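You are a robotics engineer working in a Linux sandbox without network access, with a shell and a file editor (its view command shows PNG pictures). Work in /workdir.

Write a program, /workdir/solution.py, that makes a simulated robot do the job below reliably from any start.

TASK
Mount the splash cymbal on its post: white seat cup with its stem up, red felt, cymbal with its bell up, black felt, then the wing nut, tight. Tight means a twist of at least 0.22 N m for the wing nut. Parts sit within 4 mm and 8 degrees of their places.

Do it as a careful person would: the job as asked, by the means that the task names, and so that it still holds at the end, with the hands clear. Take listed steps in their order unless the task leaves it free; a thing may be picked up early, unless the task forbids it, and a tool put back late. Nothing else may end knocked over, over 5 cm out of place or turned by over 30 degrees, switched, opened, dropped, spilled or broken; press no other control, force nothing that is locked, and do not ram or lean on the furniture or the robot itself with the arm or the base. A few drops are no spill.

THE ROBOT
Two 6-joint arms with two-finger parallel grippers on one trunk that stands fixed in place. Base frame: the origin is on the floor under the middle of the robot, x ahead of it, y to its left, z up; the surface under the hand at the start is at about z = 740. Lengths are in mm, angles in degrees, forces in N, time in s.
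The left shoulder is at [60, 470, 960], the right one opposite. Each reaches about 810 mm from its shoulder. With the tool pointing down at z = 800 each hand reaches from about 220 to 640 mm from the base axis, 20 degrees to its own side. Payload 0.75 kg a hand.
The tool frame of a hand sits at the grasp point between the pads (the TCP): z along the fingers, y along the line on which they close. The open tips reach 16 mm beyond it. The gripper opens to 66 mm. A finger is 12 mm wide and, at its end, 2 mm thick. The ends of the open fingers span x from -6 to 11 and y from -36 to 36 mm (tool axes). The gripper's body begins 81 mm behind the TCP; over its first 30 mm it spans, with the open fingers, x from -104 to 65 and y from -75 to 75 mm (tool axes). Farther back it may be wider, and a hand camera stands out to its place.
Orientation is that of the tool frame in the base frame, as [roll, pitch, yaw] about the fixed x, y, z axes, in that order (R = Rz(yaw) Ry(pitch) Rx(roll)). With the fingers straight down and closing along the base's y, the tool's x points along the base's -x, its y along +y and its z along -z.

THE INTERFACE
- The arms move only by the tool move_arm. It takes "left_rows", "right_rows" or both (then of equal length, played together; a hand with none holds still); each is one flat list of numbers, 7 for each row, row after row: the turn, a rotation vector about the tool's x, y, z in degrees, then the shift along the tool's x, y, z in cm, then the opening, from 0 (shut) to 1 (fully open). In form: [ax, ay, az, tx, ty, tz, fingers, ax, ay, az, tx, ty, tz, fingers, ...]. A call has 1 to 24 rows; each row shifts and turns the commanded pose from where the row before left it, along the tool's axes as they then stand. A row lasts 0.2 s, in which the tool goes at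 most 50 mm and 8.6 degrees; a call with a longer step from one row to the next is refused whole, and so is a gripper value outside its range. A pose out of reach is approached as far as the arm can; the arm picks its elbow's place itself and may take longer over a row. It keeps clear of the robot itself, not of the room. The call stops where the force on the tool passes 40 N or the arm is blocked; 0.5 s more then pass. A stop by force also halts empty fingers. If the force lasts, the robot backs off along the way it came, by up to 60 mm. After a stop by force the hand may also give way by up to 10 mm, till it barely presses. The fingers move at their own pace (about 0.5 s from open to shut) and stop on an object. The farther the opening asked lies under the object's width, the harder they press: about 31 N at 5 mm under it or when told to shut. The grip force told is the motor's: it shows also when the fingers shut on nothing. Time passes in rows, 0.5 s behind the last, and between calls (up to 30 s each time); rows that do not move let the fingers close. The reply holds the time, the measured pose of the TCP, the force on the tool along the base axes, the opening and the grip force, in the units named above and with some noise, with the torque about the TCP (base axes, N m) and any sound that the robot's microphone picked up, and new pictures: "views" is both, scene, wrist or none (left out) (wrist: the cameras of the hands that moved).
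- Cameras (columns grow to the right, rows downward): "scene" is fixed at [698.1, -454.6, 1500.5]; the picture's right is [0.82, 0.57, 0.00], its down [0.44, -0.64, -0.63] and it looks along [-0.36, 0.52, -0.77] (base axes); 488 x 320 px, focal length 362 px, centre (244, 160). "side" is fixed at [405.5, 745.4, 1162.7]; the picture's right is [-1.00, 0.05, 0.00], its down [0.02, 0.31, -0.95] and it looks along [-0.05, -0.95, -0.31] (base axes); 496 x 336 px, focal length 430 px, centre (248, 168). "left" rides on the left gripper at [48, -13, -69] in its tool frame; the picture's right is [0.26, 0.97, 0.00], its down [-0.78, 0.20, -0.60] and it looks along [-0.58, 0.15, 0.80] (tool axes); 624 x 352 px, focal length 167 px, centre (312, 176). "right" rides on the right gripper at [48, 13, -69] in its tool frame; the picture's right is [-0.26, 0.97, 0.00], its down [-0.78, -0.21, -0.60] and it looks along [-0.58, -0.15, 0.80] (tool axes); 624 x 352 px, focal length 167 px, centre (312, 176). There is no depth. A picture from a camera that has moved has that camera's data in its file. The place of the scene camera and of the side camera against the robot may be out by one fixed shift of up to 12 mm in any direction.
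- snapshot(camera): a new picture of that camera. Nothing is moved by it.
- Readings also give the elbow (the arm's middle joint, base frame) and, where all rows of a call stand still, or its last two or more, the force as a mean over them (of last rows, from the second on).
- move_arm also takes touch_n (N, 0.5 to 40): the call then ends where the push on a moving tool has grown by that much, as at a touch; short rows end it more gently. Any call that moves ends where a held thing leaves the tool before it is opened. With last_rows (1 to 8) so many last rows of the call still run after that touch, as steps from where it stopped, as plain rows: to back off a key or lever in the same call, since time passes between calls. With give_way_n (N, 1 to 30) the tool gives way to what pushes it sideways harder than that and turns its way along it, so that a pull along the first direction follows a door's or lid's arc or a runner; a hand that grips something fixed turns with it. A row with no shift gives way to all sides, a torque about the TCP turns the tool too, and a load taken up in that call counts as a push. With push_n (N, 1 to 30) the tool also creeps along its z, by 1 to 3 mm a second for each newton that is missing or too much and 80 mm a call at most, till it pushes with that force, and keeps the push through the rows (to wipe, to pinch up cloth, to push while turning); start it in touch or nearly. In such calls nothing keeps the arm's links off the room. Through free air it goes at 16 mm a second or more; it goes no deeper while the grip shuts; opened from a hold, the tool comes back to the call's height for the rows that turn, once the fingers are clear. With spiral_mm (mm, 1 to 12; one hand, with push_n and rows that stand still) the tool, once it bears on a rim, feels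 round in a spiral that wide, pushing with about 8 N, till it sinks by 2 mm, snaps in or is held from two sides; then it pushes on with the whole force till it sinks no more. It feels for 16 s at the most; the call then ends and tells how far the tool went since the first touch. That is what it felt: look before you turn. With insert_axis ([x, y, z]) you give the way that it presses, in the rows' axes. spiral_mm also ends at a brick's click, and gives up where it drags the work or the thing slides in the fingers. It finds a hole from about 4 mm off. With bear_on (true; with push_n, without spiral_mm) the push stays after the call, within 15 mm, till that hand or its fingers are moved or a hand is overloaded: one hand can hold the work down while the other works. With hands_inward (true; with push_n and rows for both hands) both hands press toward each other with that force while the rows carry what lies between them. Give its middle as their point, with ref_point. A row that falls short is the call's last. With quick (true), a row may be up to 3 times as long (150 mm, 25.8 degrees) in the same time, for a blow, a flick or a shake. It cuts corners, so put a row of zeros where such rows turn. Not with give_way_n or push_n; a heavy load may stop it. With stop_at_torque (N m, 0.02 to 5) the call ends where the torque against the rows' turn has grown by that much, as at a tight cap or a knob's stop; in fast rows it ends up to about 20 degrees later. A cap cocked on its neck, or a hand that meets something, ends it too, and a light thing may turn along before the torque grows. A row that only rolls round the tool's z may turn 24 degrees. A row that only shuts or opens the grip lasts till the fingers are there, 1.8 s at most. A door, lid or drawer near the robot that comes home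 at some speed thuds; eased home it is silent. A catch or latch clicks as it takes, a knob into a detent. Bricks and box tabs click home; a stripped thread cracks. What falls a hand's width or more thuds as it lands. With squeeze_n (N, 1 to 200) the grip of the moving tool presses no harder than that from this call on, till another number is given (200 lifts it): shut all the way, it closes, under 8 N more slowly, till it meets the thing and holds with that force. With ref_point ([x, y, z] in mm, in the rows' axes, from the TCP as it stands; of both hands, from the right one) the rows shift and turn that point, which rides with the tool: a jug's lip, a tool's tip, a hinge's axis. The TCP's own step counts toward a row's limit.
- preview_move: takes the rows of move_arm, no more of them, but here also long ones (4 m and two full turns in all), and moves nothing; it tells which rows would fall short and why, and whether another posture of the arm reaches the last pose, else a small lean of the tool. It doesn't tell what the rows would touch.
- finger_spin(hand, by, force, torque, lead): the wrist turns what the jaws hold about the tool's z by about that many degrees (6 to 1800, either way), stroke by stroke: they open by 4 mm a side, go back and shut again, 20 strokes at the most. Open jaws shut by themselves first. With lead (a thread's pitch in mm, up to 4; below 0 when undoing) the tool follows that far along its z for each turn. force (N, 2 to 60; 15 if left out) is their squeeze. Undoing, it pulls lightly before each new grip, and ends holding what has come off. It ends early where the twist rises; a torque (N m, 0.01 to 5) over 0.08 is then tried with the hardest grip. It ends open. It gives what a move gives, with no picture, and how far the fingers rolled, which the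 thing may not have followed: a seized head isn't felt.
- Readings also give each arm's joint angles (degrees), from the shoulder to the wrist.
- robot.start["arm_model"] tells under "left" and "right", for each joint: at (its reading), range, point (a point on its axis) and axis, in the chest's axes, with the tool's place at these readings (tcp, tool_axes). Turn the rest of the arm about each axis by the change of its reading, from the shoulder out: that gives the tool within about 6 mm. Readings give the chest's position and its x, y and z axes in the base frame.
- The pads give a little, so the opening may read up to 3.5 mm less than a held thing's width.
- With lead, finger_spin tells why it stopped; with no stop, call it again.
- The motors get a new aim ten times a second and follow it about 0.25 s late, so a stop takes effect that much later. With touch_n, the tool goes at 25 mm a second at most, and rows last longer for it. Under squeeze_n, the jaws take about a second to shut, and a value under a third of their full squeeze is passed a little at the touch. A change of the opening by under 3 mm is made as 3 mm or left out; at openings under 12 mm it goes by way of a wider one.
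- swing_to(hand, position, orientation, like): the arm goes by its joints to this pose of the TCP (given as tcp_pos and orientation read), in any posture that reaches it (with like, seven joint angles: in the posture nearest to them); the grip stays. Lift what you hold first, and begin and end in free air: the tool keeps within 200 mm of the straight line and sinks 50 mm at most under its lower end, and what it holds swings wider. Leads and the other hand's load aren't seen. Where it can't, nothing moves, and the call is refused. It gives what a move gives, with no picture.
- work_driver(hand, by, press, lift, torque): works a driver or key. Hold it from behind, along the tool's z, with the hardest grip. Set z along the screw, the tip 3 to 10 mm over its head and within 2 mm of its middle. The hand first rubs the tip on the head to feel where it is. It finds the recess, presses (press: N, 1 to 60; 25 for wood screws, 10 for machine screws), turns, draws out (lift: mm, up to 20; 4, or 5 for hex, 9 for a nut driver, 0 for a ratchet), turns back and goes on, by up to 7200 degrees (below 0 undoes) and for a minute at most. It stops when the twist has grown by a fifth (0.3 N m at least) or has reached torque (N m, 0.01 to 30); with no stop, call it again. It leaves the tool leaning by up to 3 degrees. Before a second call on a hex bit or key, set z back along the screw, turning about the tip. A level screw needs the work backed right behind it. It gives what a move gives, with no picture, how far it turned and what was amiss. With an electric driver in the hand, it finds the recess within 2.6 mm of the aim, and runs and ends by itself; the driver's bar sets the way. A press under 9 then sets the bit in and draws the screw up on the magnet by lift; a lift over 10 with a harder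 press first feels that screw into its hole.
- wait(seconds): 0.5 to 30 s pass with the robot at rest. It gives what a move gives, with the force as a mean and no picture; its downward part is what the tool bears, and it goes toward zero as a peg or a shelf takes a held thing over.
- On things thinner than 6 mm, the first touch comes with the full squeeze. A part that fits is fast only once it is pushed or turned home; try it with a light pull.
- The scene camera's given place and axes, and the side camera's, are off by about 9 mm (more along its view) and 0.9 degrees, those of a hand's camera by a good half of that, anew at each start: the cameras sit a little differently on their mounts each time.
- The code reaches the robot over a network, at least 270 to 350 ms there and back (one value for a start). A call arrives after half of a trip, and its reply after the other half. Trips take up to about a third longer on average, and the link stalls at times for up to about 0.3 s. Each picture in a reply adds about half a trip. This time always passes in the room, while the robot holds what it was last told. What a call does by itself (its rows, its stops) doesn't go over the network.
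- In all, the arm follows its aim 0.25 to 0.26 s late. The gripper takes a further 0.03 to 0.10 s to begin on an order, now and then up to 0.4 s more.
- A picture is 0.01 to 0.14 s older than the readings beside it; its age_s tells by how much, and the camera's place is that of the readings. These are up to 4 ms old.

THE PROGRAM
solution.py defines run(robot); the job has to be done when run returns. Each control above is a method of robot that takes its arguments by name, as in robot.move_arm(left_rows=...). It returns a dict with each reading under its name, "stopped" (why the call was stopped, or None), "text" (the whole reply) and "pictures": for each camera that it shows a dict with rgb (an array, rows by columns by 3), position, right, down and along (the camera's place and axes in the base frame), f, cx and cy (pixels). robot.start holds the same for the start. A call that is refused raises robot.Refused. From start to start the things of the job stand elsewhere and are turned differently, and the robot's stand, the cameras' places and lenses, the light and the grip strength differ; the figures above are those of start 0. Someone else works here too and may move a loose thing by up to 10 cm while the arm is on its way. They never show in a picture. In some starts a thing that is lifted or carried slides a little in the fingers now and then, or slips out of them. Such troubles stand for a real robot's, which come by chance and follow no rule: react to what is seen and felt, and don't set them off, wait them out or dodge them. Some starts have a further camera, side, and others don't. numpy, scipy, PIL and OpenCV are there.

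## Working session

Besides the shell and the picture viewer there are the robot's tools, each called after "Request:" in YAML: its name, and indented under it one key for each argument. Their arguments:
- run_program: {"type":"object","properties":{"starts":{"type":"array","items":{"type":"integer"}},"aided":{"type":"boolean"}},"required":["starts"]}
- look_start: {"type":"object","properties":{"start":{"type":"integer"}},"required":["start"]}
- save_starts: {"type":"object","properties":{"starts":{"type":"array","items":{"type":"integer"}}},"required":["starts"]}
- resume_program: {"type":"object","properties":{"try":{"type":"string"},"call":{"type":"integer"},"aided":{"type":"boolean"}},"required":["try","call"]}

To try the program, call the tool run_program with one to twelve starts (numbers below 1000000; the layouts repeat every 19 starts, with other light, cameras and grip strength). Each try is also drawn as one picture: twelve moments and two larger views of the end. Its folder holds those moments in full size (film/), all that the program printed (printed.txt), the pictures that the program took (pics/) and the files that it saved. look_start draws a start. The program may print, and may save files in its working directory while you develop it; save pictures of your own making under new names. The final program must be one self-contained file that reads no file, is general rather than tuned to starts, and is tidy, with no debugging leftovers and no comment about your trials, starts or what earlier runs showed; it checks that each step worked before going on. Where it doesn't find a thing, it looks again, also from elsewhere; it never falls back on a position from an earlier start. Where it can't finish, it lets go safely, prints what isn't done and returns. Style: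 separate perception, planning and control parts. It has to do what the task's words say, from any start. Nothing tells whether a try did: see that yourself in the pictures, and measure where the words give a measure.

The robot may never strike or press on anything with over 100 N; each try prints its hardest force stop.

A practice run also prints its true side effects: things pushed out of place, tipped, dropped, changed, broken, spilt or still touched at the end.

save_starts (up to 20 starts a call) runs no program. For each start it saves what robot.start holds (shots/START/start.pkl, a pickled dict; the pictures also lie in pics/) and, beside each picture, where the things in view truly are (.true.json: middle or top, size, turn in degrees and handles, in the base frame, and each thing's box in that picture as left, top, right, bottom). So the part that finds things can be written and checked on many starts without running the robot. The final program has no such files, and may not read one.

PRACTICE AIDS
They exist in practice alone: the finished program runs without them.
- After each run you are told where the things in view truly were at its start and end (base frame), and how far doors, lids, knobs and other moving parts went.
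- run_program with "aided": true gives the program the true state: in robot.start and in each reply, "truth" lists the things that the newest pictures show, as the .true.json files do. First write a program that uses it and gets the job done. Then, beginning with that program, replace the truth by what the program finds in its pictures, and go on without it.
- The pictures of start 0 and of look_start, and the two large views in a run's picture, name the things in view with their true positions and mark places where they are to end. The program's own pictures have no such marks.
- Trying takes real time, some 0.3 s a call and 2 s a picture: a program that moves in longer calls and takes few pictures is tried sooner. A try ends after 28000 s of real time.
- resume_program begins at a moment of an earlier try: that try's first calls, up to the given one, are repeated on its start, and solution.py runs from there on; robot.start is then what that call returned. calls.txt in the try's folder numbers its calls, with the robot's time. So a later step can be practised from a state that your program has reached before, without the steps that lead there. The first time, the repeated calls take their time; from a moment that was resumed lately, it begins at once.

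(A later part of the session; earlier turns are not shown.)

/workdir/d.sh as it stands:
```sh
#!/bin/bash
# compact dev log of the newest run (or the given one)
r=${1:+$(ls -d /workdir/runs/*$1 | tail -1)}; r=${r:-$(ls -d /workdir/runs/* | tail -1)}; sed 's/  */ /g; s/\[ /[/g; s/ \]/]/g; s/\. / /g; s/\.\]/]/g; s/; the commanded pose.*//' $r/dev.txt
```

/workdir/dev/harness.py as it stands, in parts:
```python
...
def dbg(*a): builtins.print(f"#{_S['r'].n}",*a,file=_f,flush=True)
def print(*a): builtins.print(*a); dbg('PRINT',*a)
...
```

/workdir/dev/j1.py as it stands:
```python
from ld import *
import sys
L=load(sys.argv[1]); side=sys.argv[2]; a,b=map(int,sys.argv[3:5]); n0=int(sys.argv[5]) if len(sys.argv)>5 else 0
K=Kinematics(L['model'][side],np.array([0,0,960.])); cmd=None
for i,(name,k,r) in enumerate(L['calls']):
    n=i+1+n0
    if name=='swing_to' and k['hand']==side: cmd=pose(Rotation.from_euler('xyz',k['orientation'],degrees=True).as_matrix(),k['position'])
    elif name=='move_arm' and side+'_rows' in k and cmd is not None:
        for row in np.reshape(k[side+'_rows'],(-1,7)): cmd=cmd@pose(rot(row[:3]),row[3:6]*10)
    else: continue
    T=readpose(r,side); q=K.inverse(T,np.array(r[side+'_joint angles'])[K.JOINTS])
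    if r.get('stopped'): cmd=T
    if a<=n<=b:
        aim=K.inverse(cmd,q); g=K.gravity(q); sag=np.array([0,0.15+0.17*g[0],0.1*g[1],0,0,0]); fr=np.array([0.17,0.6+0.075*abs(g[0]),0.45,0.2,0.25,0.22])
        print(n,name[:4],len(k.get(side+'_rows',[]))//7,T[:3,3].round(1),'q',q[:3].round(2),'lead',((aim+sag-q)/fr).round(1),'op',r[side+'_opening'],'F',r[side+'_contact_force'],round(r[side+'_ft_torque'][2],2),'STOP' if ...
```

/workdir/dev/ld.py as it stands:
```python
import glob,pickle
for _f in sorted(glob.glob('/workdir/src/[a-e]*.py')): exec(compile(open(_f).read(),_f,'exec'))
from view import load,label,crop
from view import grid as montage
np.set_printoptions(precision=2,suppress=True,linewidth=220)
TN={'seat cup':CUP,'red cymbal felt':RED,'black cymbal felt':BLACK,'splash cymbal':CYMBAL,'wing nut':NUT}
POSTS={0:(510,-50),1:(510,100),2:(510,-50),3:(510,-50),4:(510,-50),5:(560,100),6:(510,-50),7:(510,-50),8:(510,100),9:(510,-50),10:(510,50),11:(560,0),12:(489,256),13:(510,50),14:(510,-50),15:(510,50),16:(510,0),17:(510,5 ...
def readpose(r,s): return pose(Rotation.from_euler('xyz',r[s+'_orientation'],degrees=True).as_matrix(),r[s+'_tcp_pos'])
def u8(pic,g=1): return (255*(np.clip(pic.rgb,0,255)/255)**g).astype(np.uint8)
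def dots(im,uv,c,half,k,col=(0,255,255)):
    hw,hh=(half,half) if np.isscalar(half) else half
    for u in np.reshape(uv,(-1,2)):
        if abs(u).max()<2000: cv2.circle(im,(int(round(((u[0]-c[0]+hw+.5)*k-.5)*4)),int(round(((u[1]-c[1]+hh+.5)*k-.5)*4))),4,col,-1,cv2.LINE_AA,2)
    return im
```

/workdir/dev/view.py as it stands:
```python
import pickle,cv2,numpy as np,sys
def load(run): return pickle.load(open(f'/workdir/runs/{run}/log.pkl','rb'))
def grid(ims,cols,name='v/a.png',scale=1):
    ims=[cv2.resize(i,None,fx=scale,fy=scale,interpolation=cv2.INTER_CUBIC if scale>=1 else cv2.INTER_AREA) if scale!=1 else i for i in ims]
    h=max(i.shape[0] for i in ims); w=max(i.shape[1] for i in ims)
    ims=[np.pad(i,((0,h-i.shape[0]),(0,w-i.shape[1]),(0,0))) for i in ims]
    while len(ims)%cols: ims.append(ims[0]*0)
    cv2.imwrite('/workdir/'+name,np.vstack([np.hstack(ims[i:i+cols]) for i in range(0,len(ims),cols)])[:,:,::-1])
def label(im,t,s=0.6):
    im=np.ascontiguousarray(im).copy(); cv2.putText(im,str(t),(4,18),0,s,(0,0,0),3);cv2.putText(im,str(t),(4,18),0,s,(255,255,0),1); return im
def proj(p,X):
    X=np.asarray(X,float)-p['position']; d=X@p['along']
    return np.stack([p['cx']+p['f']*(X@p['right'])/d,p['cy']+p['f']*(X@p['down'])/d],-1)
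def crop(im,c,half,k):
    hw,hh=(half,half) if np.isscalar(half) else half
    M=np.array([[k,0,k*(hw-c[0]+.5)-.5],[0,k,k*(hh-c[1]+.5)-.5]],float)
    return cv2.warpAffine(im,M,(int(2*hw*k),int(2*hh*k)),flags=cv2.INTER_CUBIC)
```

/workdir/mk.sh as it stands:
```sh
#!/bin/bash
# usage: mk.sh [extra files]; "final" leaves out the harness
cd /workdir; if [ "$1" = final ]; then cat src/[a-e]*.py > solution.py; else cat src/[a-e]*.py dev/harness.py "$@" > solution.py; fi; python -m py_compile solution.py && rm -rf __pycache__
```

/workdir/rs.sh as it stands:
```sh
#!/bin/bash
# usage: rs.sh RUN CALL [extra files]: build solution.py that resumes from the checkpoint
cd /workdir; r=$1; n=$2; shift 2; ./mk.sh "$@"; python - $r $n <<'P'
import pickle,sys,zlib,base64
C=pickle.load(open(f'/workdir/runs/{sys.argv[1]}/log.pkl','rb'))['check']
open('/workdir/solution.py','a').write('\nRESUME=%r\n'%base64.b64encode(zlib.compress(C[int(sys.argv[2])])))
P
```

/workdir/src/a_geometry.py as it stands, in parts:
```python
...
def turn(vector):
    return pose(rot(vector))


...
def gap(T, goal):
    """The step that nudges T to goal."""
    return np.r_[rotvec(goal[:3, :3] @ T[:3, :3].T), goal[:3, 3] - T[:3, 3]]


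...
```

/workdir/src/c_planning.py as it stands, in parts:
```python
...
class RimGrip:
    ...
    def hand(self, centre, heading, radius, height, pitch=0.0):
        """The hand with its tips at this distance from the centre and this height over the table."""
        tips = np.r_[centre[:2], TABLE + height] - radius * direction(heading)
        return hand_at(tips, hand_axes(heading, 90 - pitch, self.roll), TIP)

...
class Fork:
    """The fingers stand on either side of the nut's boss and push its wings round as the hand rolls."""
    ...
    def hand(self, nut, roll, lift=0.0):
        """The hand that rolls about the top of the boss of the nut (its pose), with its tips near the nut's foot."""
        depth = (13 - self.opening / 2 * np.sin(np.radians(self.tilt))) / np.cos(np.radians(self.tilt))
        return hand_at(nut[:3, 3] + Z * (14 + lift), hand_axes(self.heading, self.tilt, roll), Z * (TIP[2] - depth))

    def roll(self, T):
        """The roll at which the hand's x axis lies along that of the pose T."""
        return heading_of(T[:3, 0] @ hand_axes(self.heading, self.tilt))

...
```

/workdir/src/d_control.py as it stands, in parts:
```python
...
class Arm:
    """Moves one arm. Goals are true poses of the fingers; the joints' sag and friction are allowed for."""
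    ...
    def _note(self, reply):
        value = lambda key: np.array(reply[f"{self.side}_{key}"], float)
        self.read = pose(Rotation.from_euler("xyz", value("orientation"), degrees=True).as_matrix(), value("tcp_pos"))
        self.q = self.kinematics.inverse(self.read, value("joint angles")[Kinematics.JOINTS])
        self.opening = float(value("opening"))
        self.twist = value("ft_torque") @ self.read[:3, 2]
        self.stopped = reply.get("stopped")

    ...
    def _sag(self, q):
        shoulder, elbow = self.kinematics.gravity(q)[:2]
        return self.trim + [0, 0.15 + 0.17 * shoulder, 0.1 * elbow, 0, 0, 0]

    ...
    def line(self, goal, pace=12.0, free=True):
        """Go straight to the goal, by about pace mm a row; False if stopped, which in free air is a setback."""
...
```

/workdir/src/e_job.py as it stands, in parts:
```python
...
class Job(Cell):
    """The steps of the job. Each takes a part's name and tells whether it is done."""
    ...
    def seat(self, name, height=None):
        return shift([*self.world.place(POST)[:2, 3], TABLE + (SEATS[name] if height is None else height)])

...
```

```bash
cd /workdir && python dev/j1.py 044_start13 left 357 392 2>&1 | cut -c1-250 ;  python dev/j1.py 044_start13 right 393 415 2>&1 | cut -c1-250; ./d.sh 044_start13 | grep -E "^#(35[6-9]|3[6-9][0-9]|4[0-9][0-9]) " | cut -c1-220 | tail -50
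```

```text
358 move 10 [513.5  51.6 872.4] q [42.56 49.69 48.69] lead [-0.1  0.3  0.1  1.1 -0.2  1.2] op 65.9 F [-3.0, 1.1, -0.6] 0.03 
359 move 5 [511.2  52.2 863.6] q [42.5  49.99 49.74] lead [-0.7  1.1 -0.3  0.7  0.4 -1.1] op 65.9 F [0.9, -1.1, 0.5] -0.01 
360 swin 0 [511.5  52.4 865.2] q [42.49 49.95 49.5 ] lead [ 0.1  0.3 -1.  -0.6  0.4 -0.1] op 65.9 F [-1.1, 1.0, -0.4] 0.0 
361 move 1 [512.5  52.4 868.6] q [42.46 50.02 48.7 ] lead [ 0.2  0.2  0.7 -0.  -2.5  0.3] op 26.2 F [-4.6, 4.7, -1.8] 0.03 
362 move 24 [513.7  50.5 870.5] q [42.48 49.93 48.64] lead [ 0.2  0.3  0.9 -0.8 -0.4 -1.3] op 26.0 F [2.7, -3.7, 2.4] 0.04 
363 move 24 [509.2  49.2 867.6] q [42.81 49.84 49.28] lead [-1.8  0.4 -0.5 -1.6 -0.4 -3.8] op 26.4 F [-4.0, 1.3, -0.6] 0.17 
364 move 24 [508.   50.6 866.7] q [42.78 49.82 49.4 ] lead [ -1.5   0.3  -0.7  -1.8  -2.2 -11.6] op 27.4 F [-8.5, 5.6, 0.2] 0.41 
365 move 13 [508.   51.3 863.8] q [42.88 50.28 49.  ] lead [0.  1.3 0.8 0.  0.  0. ] op 26.2 F [-0.8, 0.2, 1.5] 0.02 STOP
366 swin 0 [507.7  51.2 866.3] q [42.88 50.31 48.42] lead [-0.   0.2 -0.2 -0.9 -1.3 -0.2] op 26.2 F [-6.7, 5.0, -2.0] 0.02 
367 move 24 [507.2  51.4 867.1] q [42.9  50.2  48.48] lead [0.  1.3 0.8 0.  0.  0. ] op 26.0 F [2.7, -3.2, 0.7] 0.0 STOP
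368 swin 0 [507.2  51.3 869.2] q [42.9  50.31 47.83] lead [-0.1  0.2 -0.1 -0.6 -1.1  0.1] op 26.0 F [-3.8, 3.7, -1.2] 0.02 
369 move 13 [510.2  52.  867.7] q [42.51 49.93 49.  ] lead [-0.8 -0.6  0.3 -1.  -2.8  1.5] op 27.0 F [-0.2, -0.6, 2.7] 0.02 
370 move 24 [508.1  52.9 866.3] q [42.61 49.78 49.48] lead [0.  1.3 0.8 0.  0.  0. ] op 26.2 F [-1.7, 3.1, -0.9] -0.01 STOP
371 swin 0 [508.3  52.9 868.5] q [42.56 49.87 48.88] lead [ 0.2  0.2 -0.2 -1.1 -0.8 -0.1] op 26.0 F [-4.5, 3.4, -1.6] 0.0 
372 move 13 [511.6  52.9 861.8] q [42.51 50.39 49.25] lead [ 0.4  1.  -0.3 -0.5 -0.2  1.7] op 26.2 F [-0.3, -0.5, 6.1] 0.03 
373 move 19 [509.6  52.1 861.7] q [42.61 50.36 49.29] lead [0.  1.3 0.8 0.  0.  0. ] op 27.6 F [3.6, -3.8, 3.9] 0.16 STOP
374 swin 0 [509.1  52.9 864. ] q [42.58 50.38 48.75] lead [ 0.1  0.2 -0.3 -0.5 -1.9 -2.8] op 27.0 F [-7.0, 6.7, -4.0] 0.14 
375 move 13 [509.5  53.5 864.9] q [42.54 50.44 48.44] lead [0.  1.3 0.8 0.  0.  0. ] op 26.0 F [3.4, -1.8, 1.4] 0.02 STOP
376 swin 0 [509.1  54.  868.1] q [42.54 50.4  47.85] lead [-0.1  0.3 -0.2 -0.4 -1.9 -0.5] op 26.2 F [-7.5, 5.9, -2.4] 0.05 
377 move 16 [508.9  54.2 867.9] q [42.52 50.42 47.84] lead [0.  1.3 0.8 0.  0.  0. ] op 27.4 F [-0.6, -1.3, 4.4] 0.12 STOP
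378 swin 0 [508.3  54.6 869.6] q [42.52 50.41 47.49] lead [-0.1  0.2 -0.8 -0.6 -0.7 -1.8] op 26.4 F [-6.6, 6.1, -2.6] 0.1 
379 move 13 [510.2  53.6 871. ] q [42.57 49.35 49.49] lead [ 0.5 -0.2 -0.8 -0.1 -2.8  0.2] op 27.0 F [-1.3, 0.5, 4.3] 0.16 
380 move 17 [508.   54.  870.2] q [42.61 49.36 49.53] lead [0.  1.3 0.8 0.  0.  0. ] op 27.9 F [-2.1, 1.4, 7.1] 0.27 STOP
381 swin 0 [507.6  54.7 872.2] q [42.6  49.31 49.19] lead [ 0.   0.3 -0.8 -0.3 -0.8 -2.8] op 27.0 F [-7.6, 8.2, -1.7] 0.13 
382 move 13 [510.7  53.7 863.6] q [42.47 50.21 49.22] lead [-0.1  1.1 -0.1  0.7 -2.2 -0.7] op 26.2 F [-3.9, 4.3, 1.4] 0.07 
383 move 16 [510.5  53.8 862.6] q [42.42 50.33 49.16] lead [0.  1.3 0.8 0.  0.  0. ] op 27.0 F [2.2, -1.4, 5.1] 0.08 STOP
384 swin 0 [510.3  54.1 863. ] q [42.43 50.55 48.6 ] lead [-0.1  0.1 -0.3 -0.3 -0.9 -2. ] op 27.0 F [-4.5, 3.2, -8.3] 0.17 
385 move 13 [510.7  54.3 863.3] q [42.42 50.64 48.35] lead [0.  1.3 0.8 0.  0.  0. ] op 26.0 F [-0.9, 0.5, -3.2] 0.01 STOP
386 swin 0 [510.1  55.  866.1] q [42.4  50.45 48.14] lead [ 0.1  0.4 -1.1 -0.7 -0.7 -0.3] op 26.2 F [-6.6, 5.7, -2.4] 0.01 
387 move 15 [517.1  56.5 868.5] q [41.94 50.6  47.55] lead [ 2.7  0.3  0.3  0.9  1.6 -6.7] op 29.6 F [6.2, -3.1, 0.1] 0.28 
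388 move 4 [517.6  59.7 868.9] q [41.78 50.52 47.55] lead [0.  1.3 0.8 0.  0.  0. ] op 22.0 F [1.7, 2.1, -0.3] 0.28 STOP
389 swin 0 [516.7  58.5 870. ] q [41.93 50.59 47.19] lead [-0.9  0.2 -0.7 -0.4  0.4 -1. ] op 26.0 F [-4.3, 4.5, -1.2] 0.01 
390 move 1 [517.5  58.9 870.3] q [41.92 50.62 47.08] lead [-0.9  0.2 -0.5  0.7  0.3 -1.2] op 65.9 F [2.2, -2.3, 0.1] 0.0 
392 move 4 [518.9  58.5 918. ] q [41.85 50.29 38.55] lead [-0.9 -1.  -1.6  0.8  1.8 -0. ] op 65.9 F [-0.7, -0.2, -2.0] 0.02 
394 move 1 [ 316.  -450.2 1091.6] q [  4.2  -19.22 103.78] lead [ 0.1  0.   0.  -0.3  0.1  1.3] op 65.9 F [-0.3, 0.7, -1.0] 0.03 
396 swin 0 [508.5  46.3 911.8] q [49.27 54.09 37.19] lead [ 0.7  0.7  0.8  0.1 -2.5 -1.7] op 65.9 F [-5.7, -7.2, -0.8] 0.05 
398 move 1 [509.2  47.6 909.9] q [49.31 54.25 37.39] lead [0.5 0.6 0.3 0.4 0.5 2. ] op 65.9 F [1.7, 1.6, 1.3] 0.03 
399 move 23 [507.9  46.2 864.2] q [49.2  55.54 43.53] lead [-0.7  0.9  1.3  0.4 -0.6  0.7] op 65.9 F [0.5, 2.2, 1.7] -0.02 
400 swin 0 [507.2  46.4 863.9] q [49.23 55.62 43.36] lead [-0.2 -0.1  0.4 -0.5 -1.2 -0.5] op 65.9 F [-0.3, 1.0, 0.0] 0.0 
401 move 1 [507.9  46.4 864.8] q [49.21 55.56 43.38] lead [-0.1 -0.   0.4  0.2 -0.6 -0.1] op 28.9 F [1.9, 3.3, 0.2] 0.01 
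402 move 24 [509.3  45.1 866.2] q [49.03 55.38 43.48] lead [ 0.9  0.1  0.1 -0.1 -0.6  2.5] op 29.4 F [2.6, 2.6, 0.7] 0.1 
403 move 24 [509.2  45.  866.1] q [49.12 55.36 43.53] lead [0.  1.3 0.9 0.  0.  0. ] op 29.4 F [1.3, 1.2, 0.9] 0.05 STOP
404 swin 0 [508.6  44.5 868. ] q [49.12 55.33 43.09] lead [-0.   0.   1.  -0.3 -3.3  1.7] op 29.4 F [-3.4, -6.4, -2.6] 0.09 
405 move 13 [507.9  45.9 864.1] q [49.3  55.64 43.28] lead [ 0.7  0.9  1.  -0.1 -0.5 -0.3] op 28.9 F [-2.4, -3.3, 6.2] -0.03 
406 move 24 [509.3  45.2 864.8] q [49.24 55.6  43.29] lead [0.  1.3 0.9 0.  0.  0. ] op 29.3 F [0.2, -0.1, 2.7] 0.09 STOP
407 swin 0 [509.8  45.6 873.4] q [49.19 54.93 43.09] lead [0.  1.3 0.9 0.  0.  0. ] op 29.4 F [-0.3, -0.3, 3.7] 0.01 STOP
408 move 4 [509.9  46.2 874.4] q [49.26 54.95 42.91] lead [-0.4  1.3  1.3  0.9 -0.2 -4.4] op 28.9 F [-3.4, -2.8, 0.4] 0.01 
409 move 1 [509.7  45.9 874.2] q [49.24 55.03 42.72] lead [-0.3  1.3  1.7  0.5 -1.4 -2.3] op 65.9 F [-0.7, -0.1, -0.4] 0.0 
412 move 4 [508.7  45.  905.8] q [49.23 54.53 37.29] lead [-0.1 -0.3 -1.5  0.5  2.9 -1.2] op 65.9 F [-0.1, 0.1, -2.0] -0.02 
413 move 1 [508.7  45.2 907.6] q [49.28 54.46 37.1 ] lead [-0.4 -0.2 -1.1  1.2  2.2 -2. ] op 65.9 F [2.0, 1.7, -1.6] 0.04 
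414 swin 0 [ 320.2 -449.5 1091.1] q [  4.43 -18.36 103.13] lead [-1.3 -1.   1.5  0.7  0.5 -0.8] op 65.9 F [2.6, 0.5, 0.6] -0.01 
#356 stroke l False from -52 -4:-0.07 44:-0.09 92:-0.12 140:-0.15 155:-0.05 off [1.8 1 4.4]
#357 look l [516 51 870] corr [-0.1 -0 0.1] YB
#357 onpost wing nut 0.53 [-0.2 0.2 1.1] y20 t2 true [510 50 857] y18 t0 z104
#365 ! move_arm stopped in row 5 (left hand): the held thing left the tool
#366 move l contact [508.9 50.1 866.1] miss [2 -0.4 -6 -3.7 -0.5 1.6] F [-6.7 5 -2]
#367 ! move_arm stopped in row 15 (left hand): the torque grew by the amount asked
#369 move l contact [511.4 51 867.4] miss [0.1 0.4 -0.4 -1.2 0.4 3] F [-0.2 -0.6 2.7]
#370 ! move_arm stopped in row 14 (left hand): the torque grew by the amount asked
#372 move l contact [512.8 52 861.5] miss [0.5 0.1 -0.5 0.2 1.4 -2.9] F [-0.3 -0.5 6.1]
#373 ! move_arm stopped in row 8 (left hand): the torque grew by the amount asked
#375 ! move_arm stopped in row 4 (left hand): the held thing left the tool
#376 move l contact [510.3 53.2 867.8] miss [2.2 0.1 -6.1 -2.3 2.6 3.4] F [-7.5 5.9 -2.4]
#377 ! move_arm stopped in row 6 (left hand): the torque grew by the amount asked
#379 move l contact [511.4 52.7 870.8] miss [0.4 0 -0.2 -1.2 2.1 6.3] F [-1.3 0.5 4.3]
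#380 ! move_arm stopped in row 9 (left hand): the torque grew by the amount asked
#382 move l contact [511.9 52.8 863.3] miss [0.5 0.5 0.1 -0.7 2.3 -1.1] F [-3.9 4.3 1.4]
#383 ! move_arm stopped in row 5 (left hand): the torque grew by the amount asked
#385 ! move_arm stopped in row 5 (left hand): the held thing left the tool
#386 move l contact [511.3 54.2 865.8] miss [2.1 0.1 -5.9 -1.3 3.6 1.4] F [-6.6 5.7 -2.4]
#388 ! move_arm stopped in row 4 (left hand): the held thing left the tool
#390 stroke l False from -53 -5:-0.04 43:-0.17 89:-0.50 112:-0.01! 124:0.00! 126:-0.16! 130:-0.11! 132:-0.15! 127:-0.15! 153:-0.32 off [6.1 7.5 5.6]
#391 look l [520 58 870] corr [0.1 -0 0.2] YB
#391 onpost wing nut 0.56 [-0.4 0.7 1.2] y54 t2 true [510 50 856] y-126 t0 z104
#397 look r [511 46 912] corr [0.1 0 -0.1] YB
#397 onpost wing nut 0.48 [-0.7 0.3 -0.1] y54 t1 true [510 50 856] y-126 t0 z104
#403 ! move_arm stopped in row 4 (right hand): the torque grew by the amount asked
#405 move r contact [510.4 45.8 864.4] miss [-0.2 -0.2 0.2 0 0.2 -1.3] F [-2.4 -3.3 6.2]
#406 ! move_arm stopped in row 8 (right hand): the torque grew by the amount asked
#407 ! swing_to stopped (right hand): the force on the tool passed its limit at 93 N (the readings are fro stopped (right hand): the force on the tool passed its limit at 93 N (the readings are from after the stop)
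#409 stroke r True from 4 51:-0.11 51:-0.10! 50:-0.04! off [2 0.2 8.9]
#410 look r [513 46 875] corr [0.4 0.1 0.3] YB
#410 onpost wing nut 0.43 [-1.2 0.2 0.2] y54 t1 true [510 50 856] y-125 t0 z103
#412 move r [511.6 45.1 906.6] miss [-0.7 0.7 -0 -0.9 -0.7 -13.5] F [-0.1 0.1 -2]
#414 END t 952.4
```

```bash
cd /workdir && cat dev/ld.py | head -30; python - <<'P'
import pickle
L=pickle.load(open('runs/044_start13/log.pkl','rb'))
for n in range(402,409):
    name,k,r=L['calls'][n-1]
    print(n,name,{a:(b if not a.endswith('rows') else (len(b)//7,[round(x,3) for x in b[:7]])) for a,b in k.items()})
    if n in(406,407): print(r['text'][:1500])
P
grep -l "passed its limit" runs/0[34]*/dev.txt | while read f; do echo $f; grep "passed its limit" $f | cut -c1-110; done
```

```text
import glob,pickle
for _f in sorted(glob.glob('/workdir/src/[a-e]*.py')): exec(compile(open(_f).read(),_f,'exec'))
from view import load,label,crop
from view import grid as montage
np.set_printoptions(precision=2,suppress=True,linewidth=220)
TN={'seat cup':CUP,'red cymbal felt':RED,'black cymbal felt':BLACK,'splash cymbal':CYMBAL,'wing nut':NUT}
POSTS={0:(510,-50),1:(510,100),2:(510,-50),3:(510,-50),4:(510,-50),5:(560,100),6:(510,-50),7:(510,-50),8:(510,100),9:(510,-50),10:(510,50),11:(560,0),12:(489,256),13:(510,50),14:(510,-50),15:(510,50),16:(510,0),17:(510,50),18:(510,50)}
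def readpose(r,s): return pose(Rotation.from_euler('xyz',r[s+'_orientation'],degrees=True).as_matrix(),r[s+'_tcp_pos'])
def u8(pic,g=1): return (255*(np.clip(pic.rgb,0,255)/255)**g).astype(np.uint8)
def dots(im,uv,c,half,k,col=(0,255,255)):
    hw,hh=(half,half) if np.isscalar(half) else half
    for u in np.reshape(uv,(-1,2)):
        if abs(u).max()<2000: cv2.circle(im,(int(round(((u[0]-c[0]+hw+.5)*k-.5)*4)),int(round(((u[1]-c[1]+hh+.5)*k-.5)*4))),4,col,-1,cv2.LINE_AA,2)
    return im
402 move_arm {'right_rows': (24, [0.0, 0.0, 2.0, 0.0, 0.0, 0.0, 0.444]), 'views': 'none', 'stop_at_torque': 0.5}
403 move_arm {'right_rows': (24, [0.0, 0.0, 2.0, 0.0, 0.0, 0.0, 0.444]), 'views': 'none', 'stop_at_torque': 0.5}
404 swing_to {'hand': 'right', 'position': [511.864308784786, 47.957836547216516, 890.2076087759109], 'like': [49.118108724684085, 53.58206102719606, 0.0, 43.13147102493643, -0.9938521919850984, 48.95377582530675, 51.702576230439696], 'orientation': [152.36412872639065, 21.306499023817782, 172.48587577136206]}
405 move_arm {'right_rows': (13, [0.705, 0.571, -1.214, 0.328, -0.341, 0.318, 0.444]), 'views': 'none'}
406 move_arm {'right_rows': (24, [0.0, 0.0, 2.0, 0.0, 0.0, 0.0, 0.444]), 'views': 'none', 'stop_at_torque': 0.5}
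t: 940.7
left_tcp_pos: [317.5, 450.6, 1090.6]
left_orientation: [179.9, -0.3, -179.8]
left_contact_force: [0.5, -1.6, -0.2]
left_ft_torque: [0.02, -0.07, 0.04]
left_opening: 65.9
left_grip_force: 0.1
left_joint angles: [4.3, -18.7, 0.0, 103.5, 0.0, 95.5, 4.4]
left_elbow: [20.1, 473.1, 1262.9]
right_tcp_pos: [509.3, 45.2, 864.8]
right_orientation: [154.8, 20.6, 173.8]
right_contact_force: [0.2, -0.1, 2.7]
right_ft_torque: [-0.14, -0.02, 0.09]
right_opening: 29.3
right_grip_force: 0.9
right_joint angles: [49.2, 55.6, 0.0, 43.3, -1.5, 49.1, 51.4]
right_elbow: [244.0, -257.1, 1080.1]
right joints allow a turn about the tool's z of: [120.0, -220.0]
chest position: [0.0, 0.0, 960.0]
chest axes: [[1.0, 0.0, 0.0001], [0.0, 1.0, 0.0], [-0.0001, 0.0, 1.0]]
stopped in row 8 (right hand): the torque grew by the amount asked; the commanded pose is now the measured one
407 swing_to {'hand': 'right', 'position': [511.9866667865779, 48.195830483035365, 888.931929889562], 'like': [49.24360154547186, 53.81733641978574, 0.0, 42.891468220978446, -1.5399975438004958, 49.05799268092168, 51.444473922549655], 'orientation': [152.86644902625497, 21.822222820561656, 173.07069461662581]}
t: 942.0
left_tcp_pos: [317.5, 450.6, 1090.6]
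left_orientation: [179.9, -0.3, -179.8]
left_contact_force: [-0.9, -0.4, -0.3]
left_ft_torque: [0.03, -0.11, 0.02]
left_opening: 65.9
left_grip_force: 0.0
left_joint angles: [4.3, -18.7, 0.0, 103.5, 0.0, 95.5, 4.4]
left_elbow: [20.1, 473.1, 1262.9]
right_tcp_pos: [509.8, 45.6, 873.4]
right_orientation: [154.5, 21.0, 174.2]
right_contact_force: [-0.3, -0.3, 3.7]
right_ft_torque: [-0.23, 0.14, 0.01]
right_opening: 29.4
right_grip_force: 2.1
right_joint angles: [49.2, 54.9, 0.0, 43.2, -1.4, 49.4, 50.8]
right_elbow: [242.8, -258.0, 1083.9]
chest position: [0.0, -0.1, 960.0]
chest axes: [[1.0, 0.0, 0.0001], [0.0, 1.0, 0.0001], [-0.0001, -0.0001, 1.0]]
stops so far: 1, the hardest at 93 N
stopped (right hand): the force on the tool passed its limit at 93 N (the readings are from after the stop); the commanded pose is now the measured one
408 move_arm {'right_rows': (4, [-0.0, -0.0, -6.25, 0.0, 0.0, 0.0, 0.444]), 'views': 'none'}
runs/033_start1/dev.txt
#397   ! move_arm stopped in row 1 (left hand): the force on the tool passed its limit at 56 N (the readings
#399   ! move_arm stopped in row 4 (left hand): the force on the tool passed its limit at 50 N (the readings
#400   ! move_arm stopped in row 2 (left hand): the force on the tool passed its limit at 40 N (the readings
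#400 PRINT wing nut: stopped in row 2 (left hand): the force on the tool passed its limit at 40 N (the reading
#444   ! move_arm stopped in row 1 (left hand): the force on the tool passed its limit at 56 N (the readings
#464   ! move_arm stopped in row 24 (left hand): the force on the tool passed its limit at 40 N (the reading
#497   ! move_arm stopped in row 1 (left hand): the force on the tool passed its limit at 54 N (the readings
#499   ! move_arm stopped in row 4 (left hand): the force on the tool passed its limit at 41 N (the readings
runs/042_start8/dev.txt
#367   ! move_arm stopped in row 4 (left hand): the force on the tool passed its limit at 40 N (the readings
runs/042_start9/dev.txt
#299   ! move_arm stopped in row 14 (right hand): the force on the tool passed its limit at 40 N (the readin
#301   ! move_arm stopped in row 24 (right hand): the force on the tool passed its limit at 46 N (the readin
runs/043_start11/dev.txt
#484   ! move_arm stopped in row 6 (left hand): the force on the tool passed its limit at 42 N (the readings
runs/044_start13/dev.txt
#407   ! swing_to stopped (right hand): the force on the tool passed its limit at 93 N (the readings are fro s
```

```bash
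cd /workdir && cat > dev/x_lock.py <<'P'

def _x(j):
    R=_S['r']; arm=j.arms['right']; arm._note(R.r.start); j.arms['left']._note(R.r.start); arm.aim=arm.q-arm._sag(arm.q); arm.fingers=0.444; R.last=R.r.start
    nut=j.seat(NUT)@turn(Z*54); fork=Fork('right',49,32)
    relax=Arm.relax; Arm.relax=lambda a:None
    for name,lift,rel in (('A',-2,1),('B',-2,0),('C',3,1),('D',3,0))*2:
        out=[]
        for i in range(14):
            arm.line(fork.hand(nut,40,lift),2,free=False); s0=arm.stopped; z=gap(fork.hand(nut,40),arm.pose)[5]; fz=R.last['right_contact_force'][2]
            arm.roll(48,2,stop_at_torque=0.5); s1=arm.stopped; r=fork.roll(arm.pose)
            s2=None
            if rel: relax(arm); s2=arm.stopped
            f=lambda s:'' if not s else 'F'+s.split(' at ')[1].split()[0] if 'limit' in s else 'T' if 'torque' in s else 'L'
            out.append(f"{z:.0f}/{fz:.0f}{f(s0)}|{r:.0f}{f(s1)}|{f(s2)}")
        dbg('PRINT',name,*out)
Job.run=_x; Job.finish=lambda j:None
P
./rs.sh 044_start13 196 dev/x_lock.py
```

```text
(no output)
```

Request:
resume_program:
  try: "044_start13"
  call: 402

```text
start 13: the program ran to its end; ended at 932 s after 0 calls; force stops 0; side effects: sp nut is still touched; picture: runs/045_start13/film.png
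truly, at the start (base frame, mm): seat cup middle [377.0, -6.0, 756.0], turned 104.0 degrees; red cymbal felt middle [506.0, -121.0, 746.0], turned 159.0 degrees; splash cymbal middle [427.0, 150.0, 794.0], turned -115.0 degrees; black cymbal felt middle [412.0, -193.0, 746.0], turned 36.0 degrees; wing nut middle [426.0, -77.0, 750.0], turned 175.0 degrees; cymbal rest middle [427.0, 150.0, 775.0], turned -115.0 degrees; brass base plate middle [450.0, -365.0, 761.0], turned -90.0 degrees; amplifier leaflet middle [696.0, 270.0, 873.0], turned 90.0 degrees
truly, at the end (base frame, mm): seat cup middle [511.0, 50.0, 826.0], turned 71.0 degrees; red cymbal felt middle [511.0, 50.0, 824.0], turned -153.0 degrees; splash cymbal middle [511.0, 49.0, 822.0], turned -131.0 degrees; black cymbal felt middle [511.0, 50.0, 837.0], turned 165.0 degrees; wing nut middle [510.0, 50.0, 856.0], turned -126.0 degrees; cymbal rest middle [427.0, 150.0, 775.0], turned -115.0 degrees; amplifier leaflet middle [696.0, 270.0, 873.0], turned 90.0 degrees; pickup leaflet middle [724.0, -280.0, 873.0], turned -90.0 degrees; power tube middle [915.0, -27.0, 794.0], turned 90.0 degrees; pickup cover middle [555.0, -365.0, 748.0], turned -93.0 degrees; brass base plate middle [450.0, -365.0, 761.0], turned -90.0 degrees; rectifier tube middle [915.0, -85.0, 788.0], turned 90.0 degrees
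CRASH        ~~~~~~~~~~~~~~~~^^^^^^
  File "solution.py", line 724, in place
    return shift([*(self.state if state is None else state)[self.slots[name]], 0]) @ self.attitudes[name]
                                                                                     ~~~~~~~~~~~~~~^^^^^^
KeyError: 'post'
```

```bash
cd /workdir && sed -i 's/^    R=_S\[.r.\]; arm=/    j.survey(); R=_S["r"]; arm=/' dev/x_lock.py && ./rs.sh 044_start13 196 dev/x_lock.py
```

```text
(no output)
```

Request:
resume_program:
  try: "044_start13"
  call: 402

```text
start 13: the program ran to its end; ended at 2116 s after 328 calls; force stops 0; side effects: sp nut is still touched; picture: runs/046_start13/film.png
truly, at the start (base frame, mm): seat cup middle [377.0, -6.0, 756.0], turned 104.0 degrees; red cymbal felt middle [506.0, -121.0, 746.0], turned 159.0 degrees; splash cymbal middle [427.0, 150.0, 794.0], turned -115.0 degrees; black cymbal felt middle [412.0, -193.0, 746.0], turned 36.0 degrees; wing nut middle [426.0, -77.0, 750.0], turned 175.0 degrees; cymbal rest middle [427.0, 150.0, 775.0], turned -115.0 degrees; brass base plate middle [450.0, -365.0, 761.0], turned -90.0 degrees; amplifier leaflet middle [696.0, 270.0, 873.0], turned 90.0 degrees
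truly, at the end (base frame, mm): splash cymbal middle [510.0, 49.0, 822.0], turned -132.0 degrees; black cymbal felt middle [510.0, 48.0, 838.0], turned 168.0 degrees; wing nut middle [510.0, 50.0, 856.0], turned 7.0 degrees; cymbal rest middle [427.0, 150.0, 775.0], turned -115.0 degrees; amplifier leaflet middle [696.0, 270.0, 873.0], turned 90.0 degrees; pickup leaflet middle [724.0, -280.0, 873.0], turned -90.0 degrees; pickup cover middle [555.0, -365.0, 748.0], turned -93.0 degrees; brass base plate middle [450.0, -365.0, 761.0], turned -90.0 degrees
```

```bash
cd /workdir && ./d.sh | grep -E "PRINT|Trace|Error" | cut -c1-300
```

```text
#238 PRINT A -0/5|51T| 3/-0|52T| -2/11|51T| -1/4|51T| -1/4|51T| -0/2|51T| 0/-0|52T| -0/2|51T| 3/-0|52T| -0/3|52T| 0/-1|52T| 0/0|52T| 0/1|53T| 0/2|51T|
#266 PRINT B 0/3|51T| -1/6|54T| -1/4|51T| 0/1|52T| -1/8|51T| -0/2|53T| -1/6|51T| -1/4|54T| -0/5|52T| -1/9|51T| -0/2|52T| -1/6|51T| -0/2|52T| -2/10|51T|
#308 PRINT C 5/1|52T| 2/-1|52T| 2/1|51T| 2/-3|53T| 4/1|51T| 3/-2|51T| 5/0|51T| 2/-1|52T| 3/-1|51T| 2/-2|52T| 2/2|50T| 2/-1|51T| 4/3|51T| 3/-1|51T|
#336 PRINT D 3/3|51T| -0/-0|51T| -0/1|50T| 2/-0|52T| -0/0|50T| 1/-2|53T| -0/4|50T| 2/0|52T| -0/2|51T| 0/1|52T| -0/1|51T| -0/-2|52T| -0/2|51T| 2/-1|51T|
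#378 PRINT A -1/4|51T| 1/0|51T| -1/8|51T| -0/5|50T| -1/5|51T| -0/5|51T| 3/-0|51T| -0/1|50T| 4/2|51T| -1/7|51T| -1/6|51T| -2/10|50T| -1/4|50T| 2/-2|51T|
#406 PRINT B -1/8|50T| -0/2|51T| -1/4|50T| 0/0|52T| -1/5|51T| 1/-2|51T| -1/4|50T| -0/2|51T| -0/3|51T| 0/0|52T| -0/3|51T| -2/8|50T| -0/-0|51T| -1/4|50T|
#463 PRINT C 2/-2|53T| 2/1|51T| 2/-1|52T| 2/2|51T| 2/-2|52T| 1/1|50T| 6/-1|87| 5/1|87| 5/-1|88| 4/-0|88| 9/-1|88| 2/2|88| 9/-1|88| 3/1|87|
#524 PRINT D 8/-2|88| 0/1|87| -1/6|87| 2/-0|87| -0/0|87| 1/-0L|132| 14/10|88| 15/1|88| 13/11|88| 14/5|88| 18/-1|88| 14/3|88| 14/5|88| 14/8|88|
```

```bash
cd /workdir && cat > solution.py <<'P'
def run(robot):
    r=robot.swing_to(**{'hand': 'right', 'position': [511.9866667865779, 48.195830483035365, 888.931929889562], 'like': [49.24360154547186, 53.81733641978574, 0.0, 42.891468220978446, -1.5399975438004958, 49.05799268092168, 51.444473922549655], 'orientation': [152.86644902625497, 21.822222820561656, 173.07069461662581]})
    print(robot.start['right_tcp_pos'],robot.start['right_contact_force'],robot.start['t'],r['t'],r['stopped'],r['right_tcp_pos'])
P
```

```text
(no output)
```

Request:
resume_program:
  try: "044_start13"
  call: 406

```text
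start 13: the program ran to its end; ended at 942 s after 1 calls; force stops 1, the hardest at 93 N; side effects: sp nut is still touched; picture: runs/047_start13/film.png
truly, at the start (base frame, mm): seat cup middle [377.0, -6.0, 756.0], turned 104.0 degrees; red cymbal felt middle [506.0, -121.0, 746.0], turned 159.0 degrees; splash cymbal middle [427.0, 150.0, 794.0], turned -115.0 degrees; black cymbal felt middle [412.0, -193.0, 746.0], turned 36.0 degrees; wing nut middle [426.0, -77.0, 750.0], turned 175.0 degrees; cymbal rest middle [427.0, 150.0, 775.0], turned -115.0 degrees; brass base plate middle [450.0, -365.0, 761.0], turned -90.0 degrees; amplifier leaflet middle [696.0, 270.0, 873.0], turned 90.0 degrees
truly, at the end (base frame, mm): splash cymbal middle [511.0, 49.0, 822.0], turned -131.0 degrees; black cymbal felt middle [510.0, 49.0, 837.0], turned 172.0 degrees; wing nut middle [510.0, 50.0, 856.0], turned -126.0 degrees; cymbal rest middle [427.0, 150.0, 775.0], turned -115.0 degrees; amplifier leaflet middle [696.0, 270.0, 873.0], turned 90.0 degrees; pickup leaflet middle [724.0, -280.0, 873.0], turned -90.0 degrees; power tube middle [915.0, -27.0, 794.0], turned 90.0 degrees; pickup cover middle [555.0, -365.0, 748.0], turned -93.0 degrees; brass base plate middle [450.0, -365.0, 761.0], turned -90.0 degrees; rectifier tube middle [915.0, -85.0, 788.0], turned 90.0 degrees
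[509.3, 45.1, 864.9] [-0.2, 0.7, 3.1] 940.7 942.0 stopped (right hand): the force on the tool passed its limit at 93 N (the readings are from after the stop); the commanded pose is now the measured one [510.0, 45.5, 873.2]
```

```bash
cd /workdir && cat > solution.py <<'P'
def run(robot):
    show=lambda n,r: print(n,r['t'],r['stopped'],r['right_tcp_pos'],r['right_contact_force'],r['right_ft_torque'],r['right_joint angles'])
    show('wait',robot.wait(seconds=1.5))
    r=robot.swing_to(**{'hand': 'right', 'position': [511.9866667865779, 48.195830483035365, 888.931929889562], 'like': [49.24360154547186, 53.81733641978574, 0.0, 42.891468220978446, -1.5399975438004958, 49.05799268092168, 51.444473922549655], 'orientation': [152.86644902625497, 21.822222820561656, 173.07069461662581]})
    show('swing',r)
    show('wait',robot.wait(seconds=1.5))
P
```

```text
(no output)
```

Request:
resume_program:
  try: "044_start13"
  call: 406

```text
start 13: the program ran to its end; ended at 946 s after 3 calls; force stops 0; side effects: sp nut is still touched; picture: runs/048_start13/film.png
truly, at the start (base frame, mm): seat cup middle [377.0, -6.0, 756.0], turned 104.0 degrees; red cymbal felt middle [506.0, -121.0, 746.0], turned 159.0 degrees; splash cymbal middle [427.0, 150.0, 794.0], turned -115.0 degrees; black cymbal felt middle [412.0, -193.0, 746.0], turned 36.0 degrees; wing nut middle [426.0, -77.0, 750.0], turned 175.0 degrees; cymbal rest middle [427.0, 150.0, 775.0], turned -115.0 degrees; brass base plate middle [450.0, -365.0, 761.0], turned -90.0 degrees; amplifier leaflet middle [696.0, 270.0, 873.0], turned 90.0 degrees
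truly, at the end (base frame, mm): splash cymbal middle [510.0, 49.0, 822.0], turned -131.0 degrees; black cymbal felt middle [510.0, 49.0, 837.0], turned 168.0 degrees; wing nut middle [510.0, 50.0, 856.0], turned -124.0 degrees; cymbal rest middle [427.0, 150.0, 775.0], turned -115.0 degrees; amplifier leaflet middle [696.0, 270.0, 873.0], turned 90.0 degrees; pickup leaflet middle [724.0, -280.0, 873.0], turned -90.0 degrees; power tube middle [915.0, -27.0, 794.0], turned 90.0 degrees; pickup cover middle [555.0, -365.0, 748.0], turned -93.0 degrees; brass base plate middle [450.0, -365.0, 761.0], turned -90.0 degrees; rectifier tube middle [915.0, -85.0, 788.0], turned 90.0 degrees
wait 943.0 None [510.9, 45.2, 875.2] [-1.7, -4.1, -0.6] [-0.04, -0.06, 0.01] [49.2, 54.7, 0.0, 43.2, -1.6, 49.3, 51.4]
swing 944.0 None [510.9, 45.2, 875.2] [-5.0, -6.2, 1.0] [0.1, -0.03, 0.03] [49.2, 54.8, 0.0, 43.1, -1.8, 49.4, 51.6]
wait 946.3 None [511.3, 45.2, 875.7] [-6.2, -7.4, 4.2] [-0.06, -0.01, -0.02] [49.2, 54.8, 0.0, 43.0, -2.0, 49.5, 51.7]
```

```bash
cd /workdir && cat > solution.py <<'P'
def run(robot):
    show=lambda n,r: print(n,r['t'],(r['stopped'] or '')[:70],r['right_tcp_pos'],r['right_contact_force'],r['right_ft_torque'],r['right_joint angles'])
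    p=robot.snapshot(camera='right')['pictures']['right']['position']; print(p)
    p=robot.snapshot(camera='right')['pictures']['right']['position']; print(p)
    p=robot.snapshot(camera='right')['pictures']['right']['position']; print(p)
    show('rows',robot.move_arm(right_rows=[0,0,0,0,0,0,.444]*5,views='none'))
    show('wait',robot.wait(seconds=1.5))
    show('back',robot.move_arm(right_rows=[0,0,-2,0,0,0,.444]*5,views='none'))
    for i in range(3):
        show('fwd',robot.move_arm(right_rows=[0,0,2,0,0,0,.444]*24,views='none',stop_at_torque=.5))
        show('rows',robot.move_arm(right_rows=[0,0,0,0,0,0,.444]*5,views='none'))
        show('back',robot.move_arm(right_rows=[0,0,-2,0,0,0,.444]*5,views='none'))
P
```

```text
(no output)
```

Request:
resume_program:
  try: "044_start13"
  call: 406

```text
start 13: the program ran to its end; ended at 979 s after 15 calls; force stops 0; side effects: sp nut is still touched; picture: runs/049_start13/film.png
truly, at the start (base frame, mm): seat cup middle [377.0, -6.0, 756.0], turned 104.0 degrees; red cymbal felt middle [506.0, -121.0, 746.0], turned 159.0 degrees; splash cymbal middle [427.0, 150.0, 794.0], turned -115.0 degrees; black cymbal felt middle [412.0, -193.0, 746.0], turned 36.0 degrees; wing nut middle [426.0, -77.0, 750.0], turned 175.0 degrees; cymbal rest middle [427.0, 150.0, 775.0], turned -115.0 degrees; brass base plate middle [450.0, -365.0, 761.0], turned -90.0 degrees; amplifier leaflet middle [696.0, 270.0, 873.0], turned 90.0 degrees
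truly, at the end (base frame, mm): splash cymbal middle [510.0, 49.0, 822.0], turned -131.0 degrees; black cymbal felt middle [510.0, 49.0, 837.0], turned 168.0 degrees; wing nut middle [510.0, 50.0, 856.0], turned -126.0 degrees; cymbal rest middle [427.0, 150.0, 775.0], turned -115.0 degrees; amplifier leaflet middle [696.0, 270.0, 873.0], turned 90.0 degrees; pickup leaflet middle [724.0, -280.0, 873.0], turned -90.0 degrees; power tube middle [915.0, -27.0, 794.0], turned 90.0 degrees; pickup cover middle [555.0, -365.0, 748.0], turned -93.0 degrees; rectifier tube middle [915.0, -85.0, 788.0], turned 90.0 degrees; brass base plate middle [450.0, -365.0, 761.0], turned -90.0 degrees; power tube middle [915.0, -143.0, 794.0], turned 90.0 degrees
[439.6  34.2 911.6]
[439.6  34.2 911.7]
[439.6  34.2 911.7]
rows 943.9  [510.7, 45.0, 874.9] [-2.3, -4.3, 1.5] [-0.09, -0.03, 0.01] [49.2, 54.8, 0.0, 43.2, -1.5, 49.3, 51.5]
wait 946.2  [510.8, 45.0, 874.8] [-3.0, -4.0, 2.4] [-0.03, -0.01, 0.04] [49.1, 54.8, 0.0, 43.2, -1.5, 49.3, 51.5]
back 948.0  [510.4, 45.5, 873.9] [-3.5, -4.9, 0.4] [0.03, -0.02, 0.0] [49.1, 54.9, 0.0, 43.1, -1.1, 49.3, 41.7]
fwd 954.9  [519.8, 36.2, 872.9] [1.6, -5.0, 4.8] [-0.19, 0.13, 0.19] [48.2, 55.0, 0.0, 43.1, -2.0, 49.5, 88.9]
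rows 956.7  [519.9, 36.2, 872.9] [-0.6, -7.7, 5.2] [-0.14, 0.08, 0.21] [48.2, 55.0, 0.0, 43.1, -2.0, 49.5, 89.0]
back 958.5  [518.2, 39.0, 873.6] [-1.2, -7.6, 3.2] [-0.01, 0.06, 0.02] [48.4, 54.9, 0.0, 43.2, -1.7, 49.1, 79.6]
fwd 966.3 stopped in row 24 (right hand): the torque grew by the amount asked; t [526.1, 23.3, 864.3] [0.8, 1.8, 0.0] [-0.03, 0.04, -0.03] [47.2, 55.2, 0.0, 43.6, -2.6, 50.4, 124.3]
rows 968.1  [526.1, 23.4, 864.5] [-1.1, -1.0, -0.7] [-0.02, -0.02, 0.0] [47.2, 55.2, 0.0, 43.6, -2.6, 50.4, 124.3]
back 970.0  [525.9, 23.0, 863.5] [0.6, 1.6, -0.9] [-0.06, 0.02, 0.01] [47.2, 55.2, 0.0, 43.9, -2.7, 50.2, 114.6]
fwd 975.6  [526.5, 22.2, 864.5] [-3.4, -4.1, -0.5] [0.06, -0.08, 0.02] [47.1, 55.2, 0.0, 43.6, -2.6, 50.7, 161.6]
rows 977.5  [526.5, 22.3, 864.9] [-1.3, -0.2, 0.3] [-0.07, -0.04, -0.01] [47.1, 55.2, 0.0, 43.5, -2.5, 50.8, 161.6]
back 979.3  [527.7, 22.9, 863.9] [4.4, 3.9, 1.2] [-0.07, 0.17, -0.08] [47.1, 55.2, 0.0, 44.0, -2.7, 49.9, 152.7]
```

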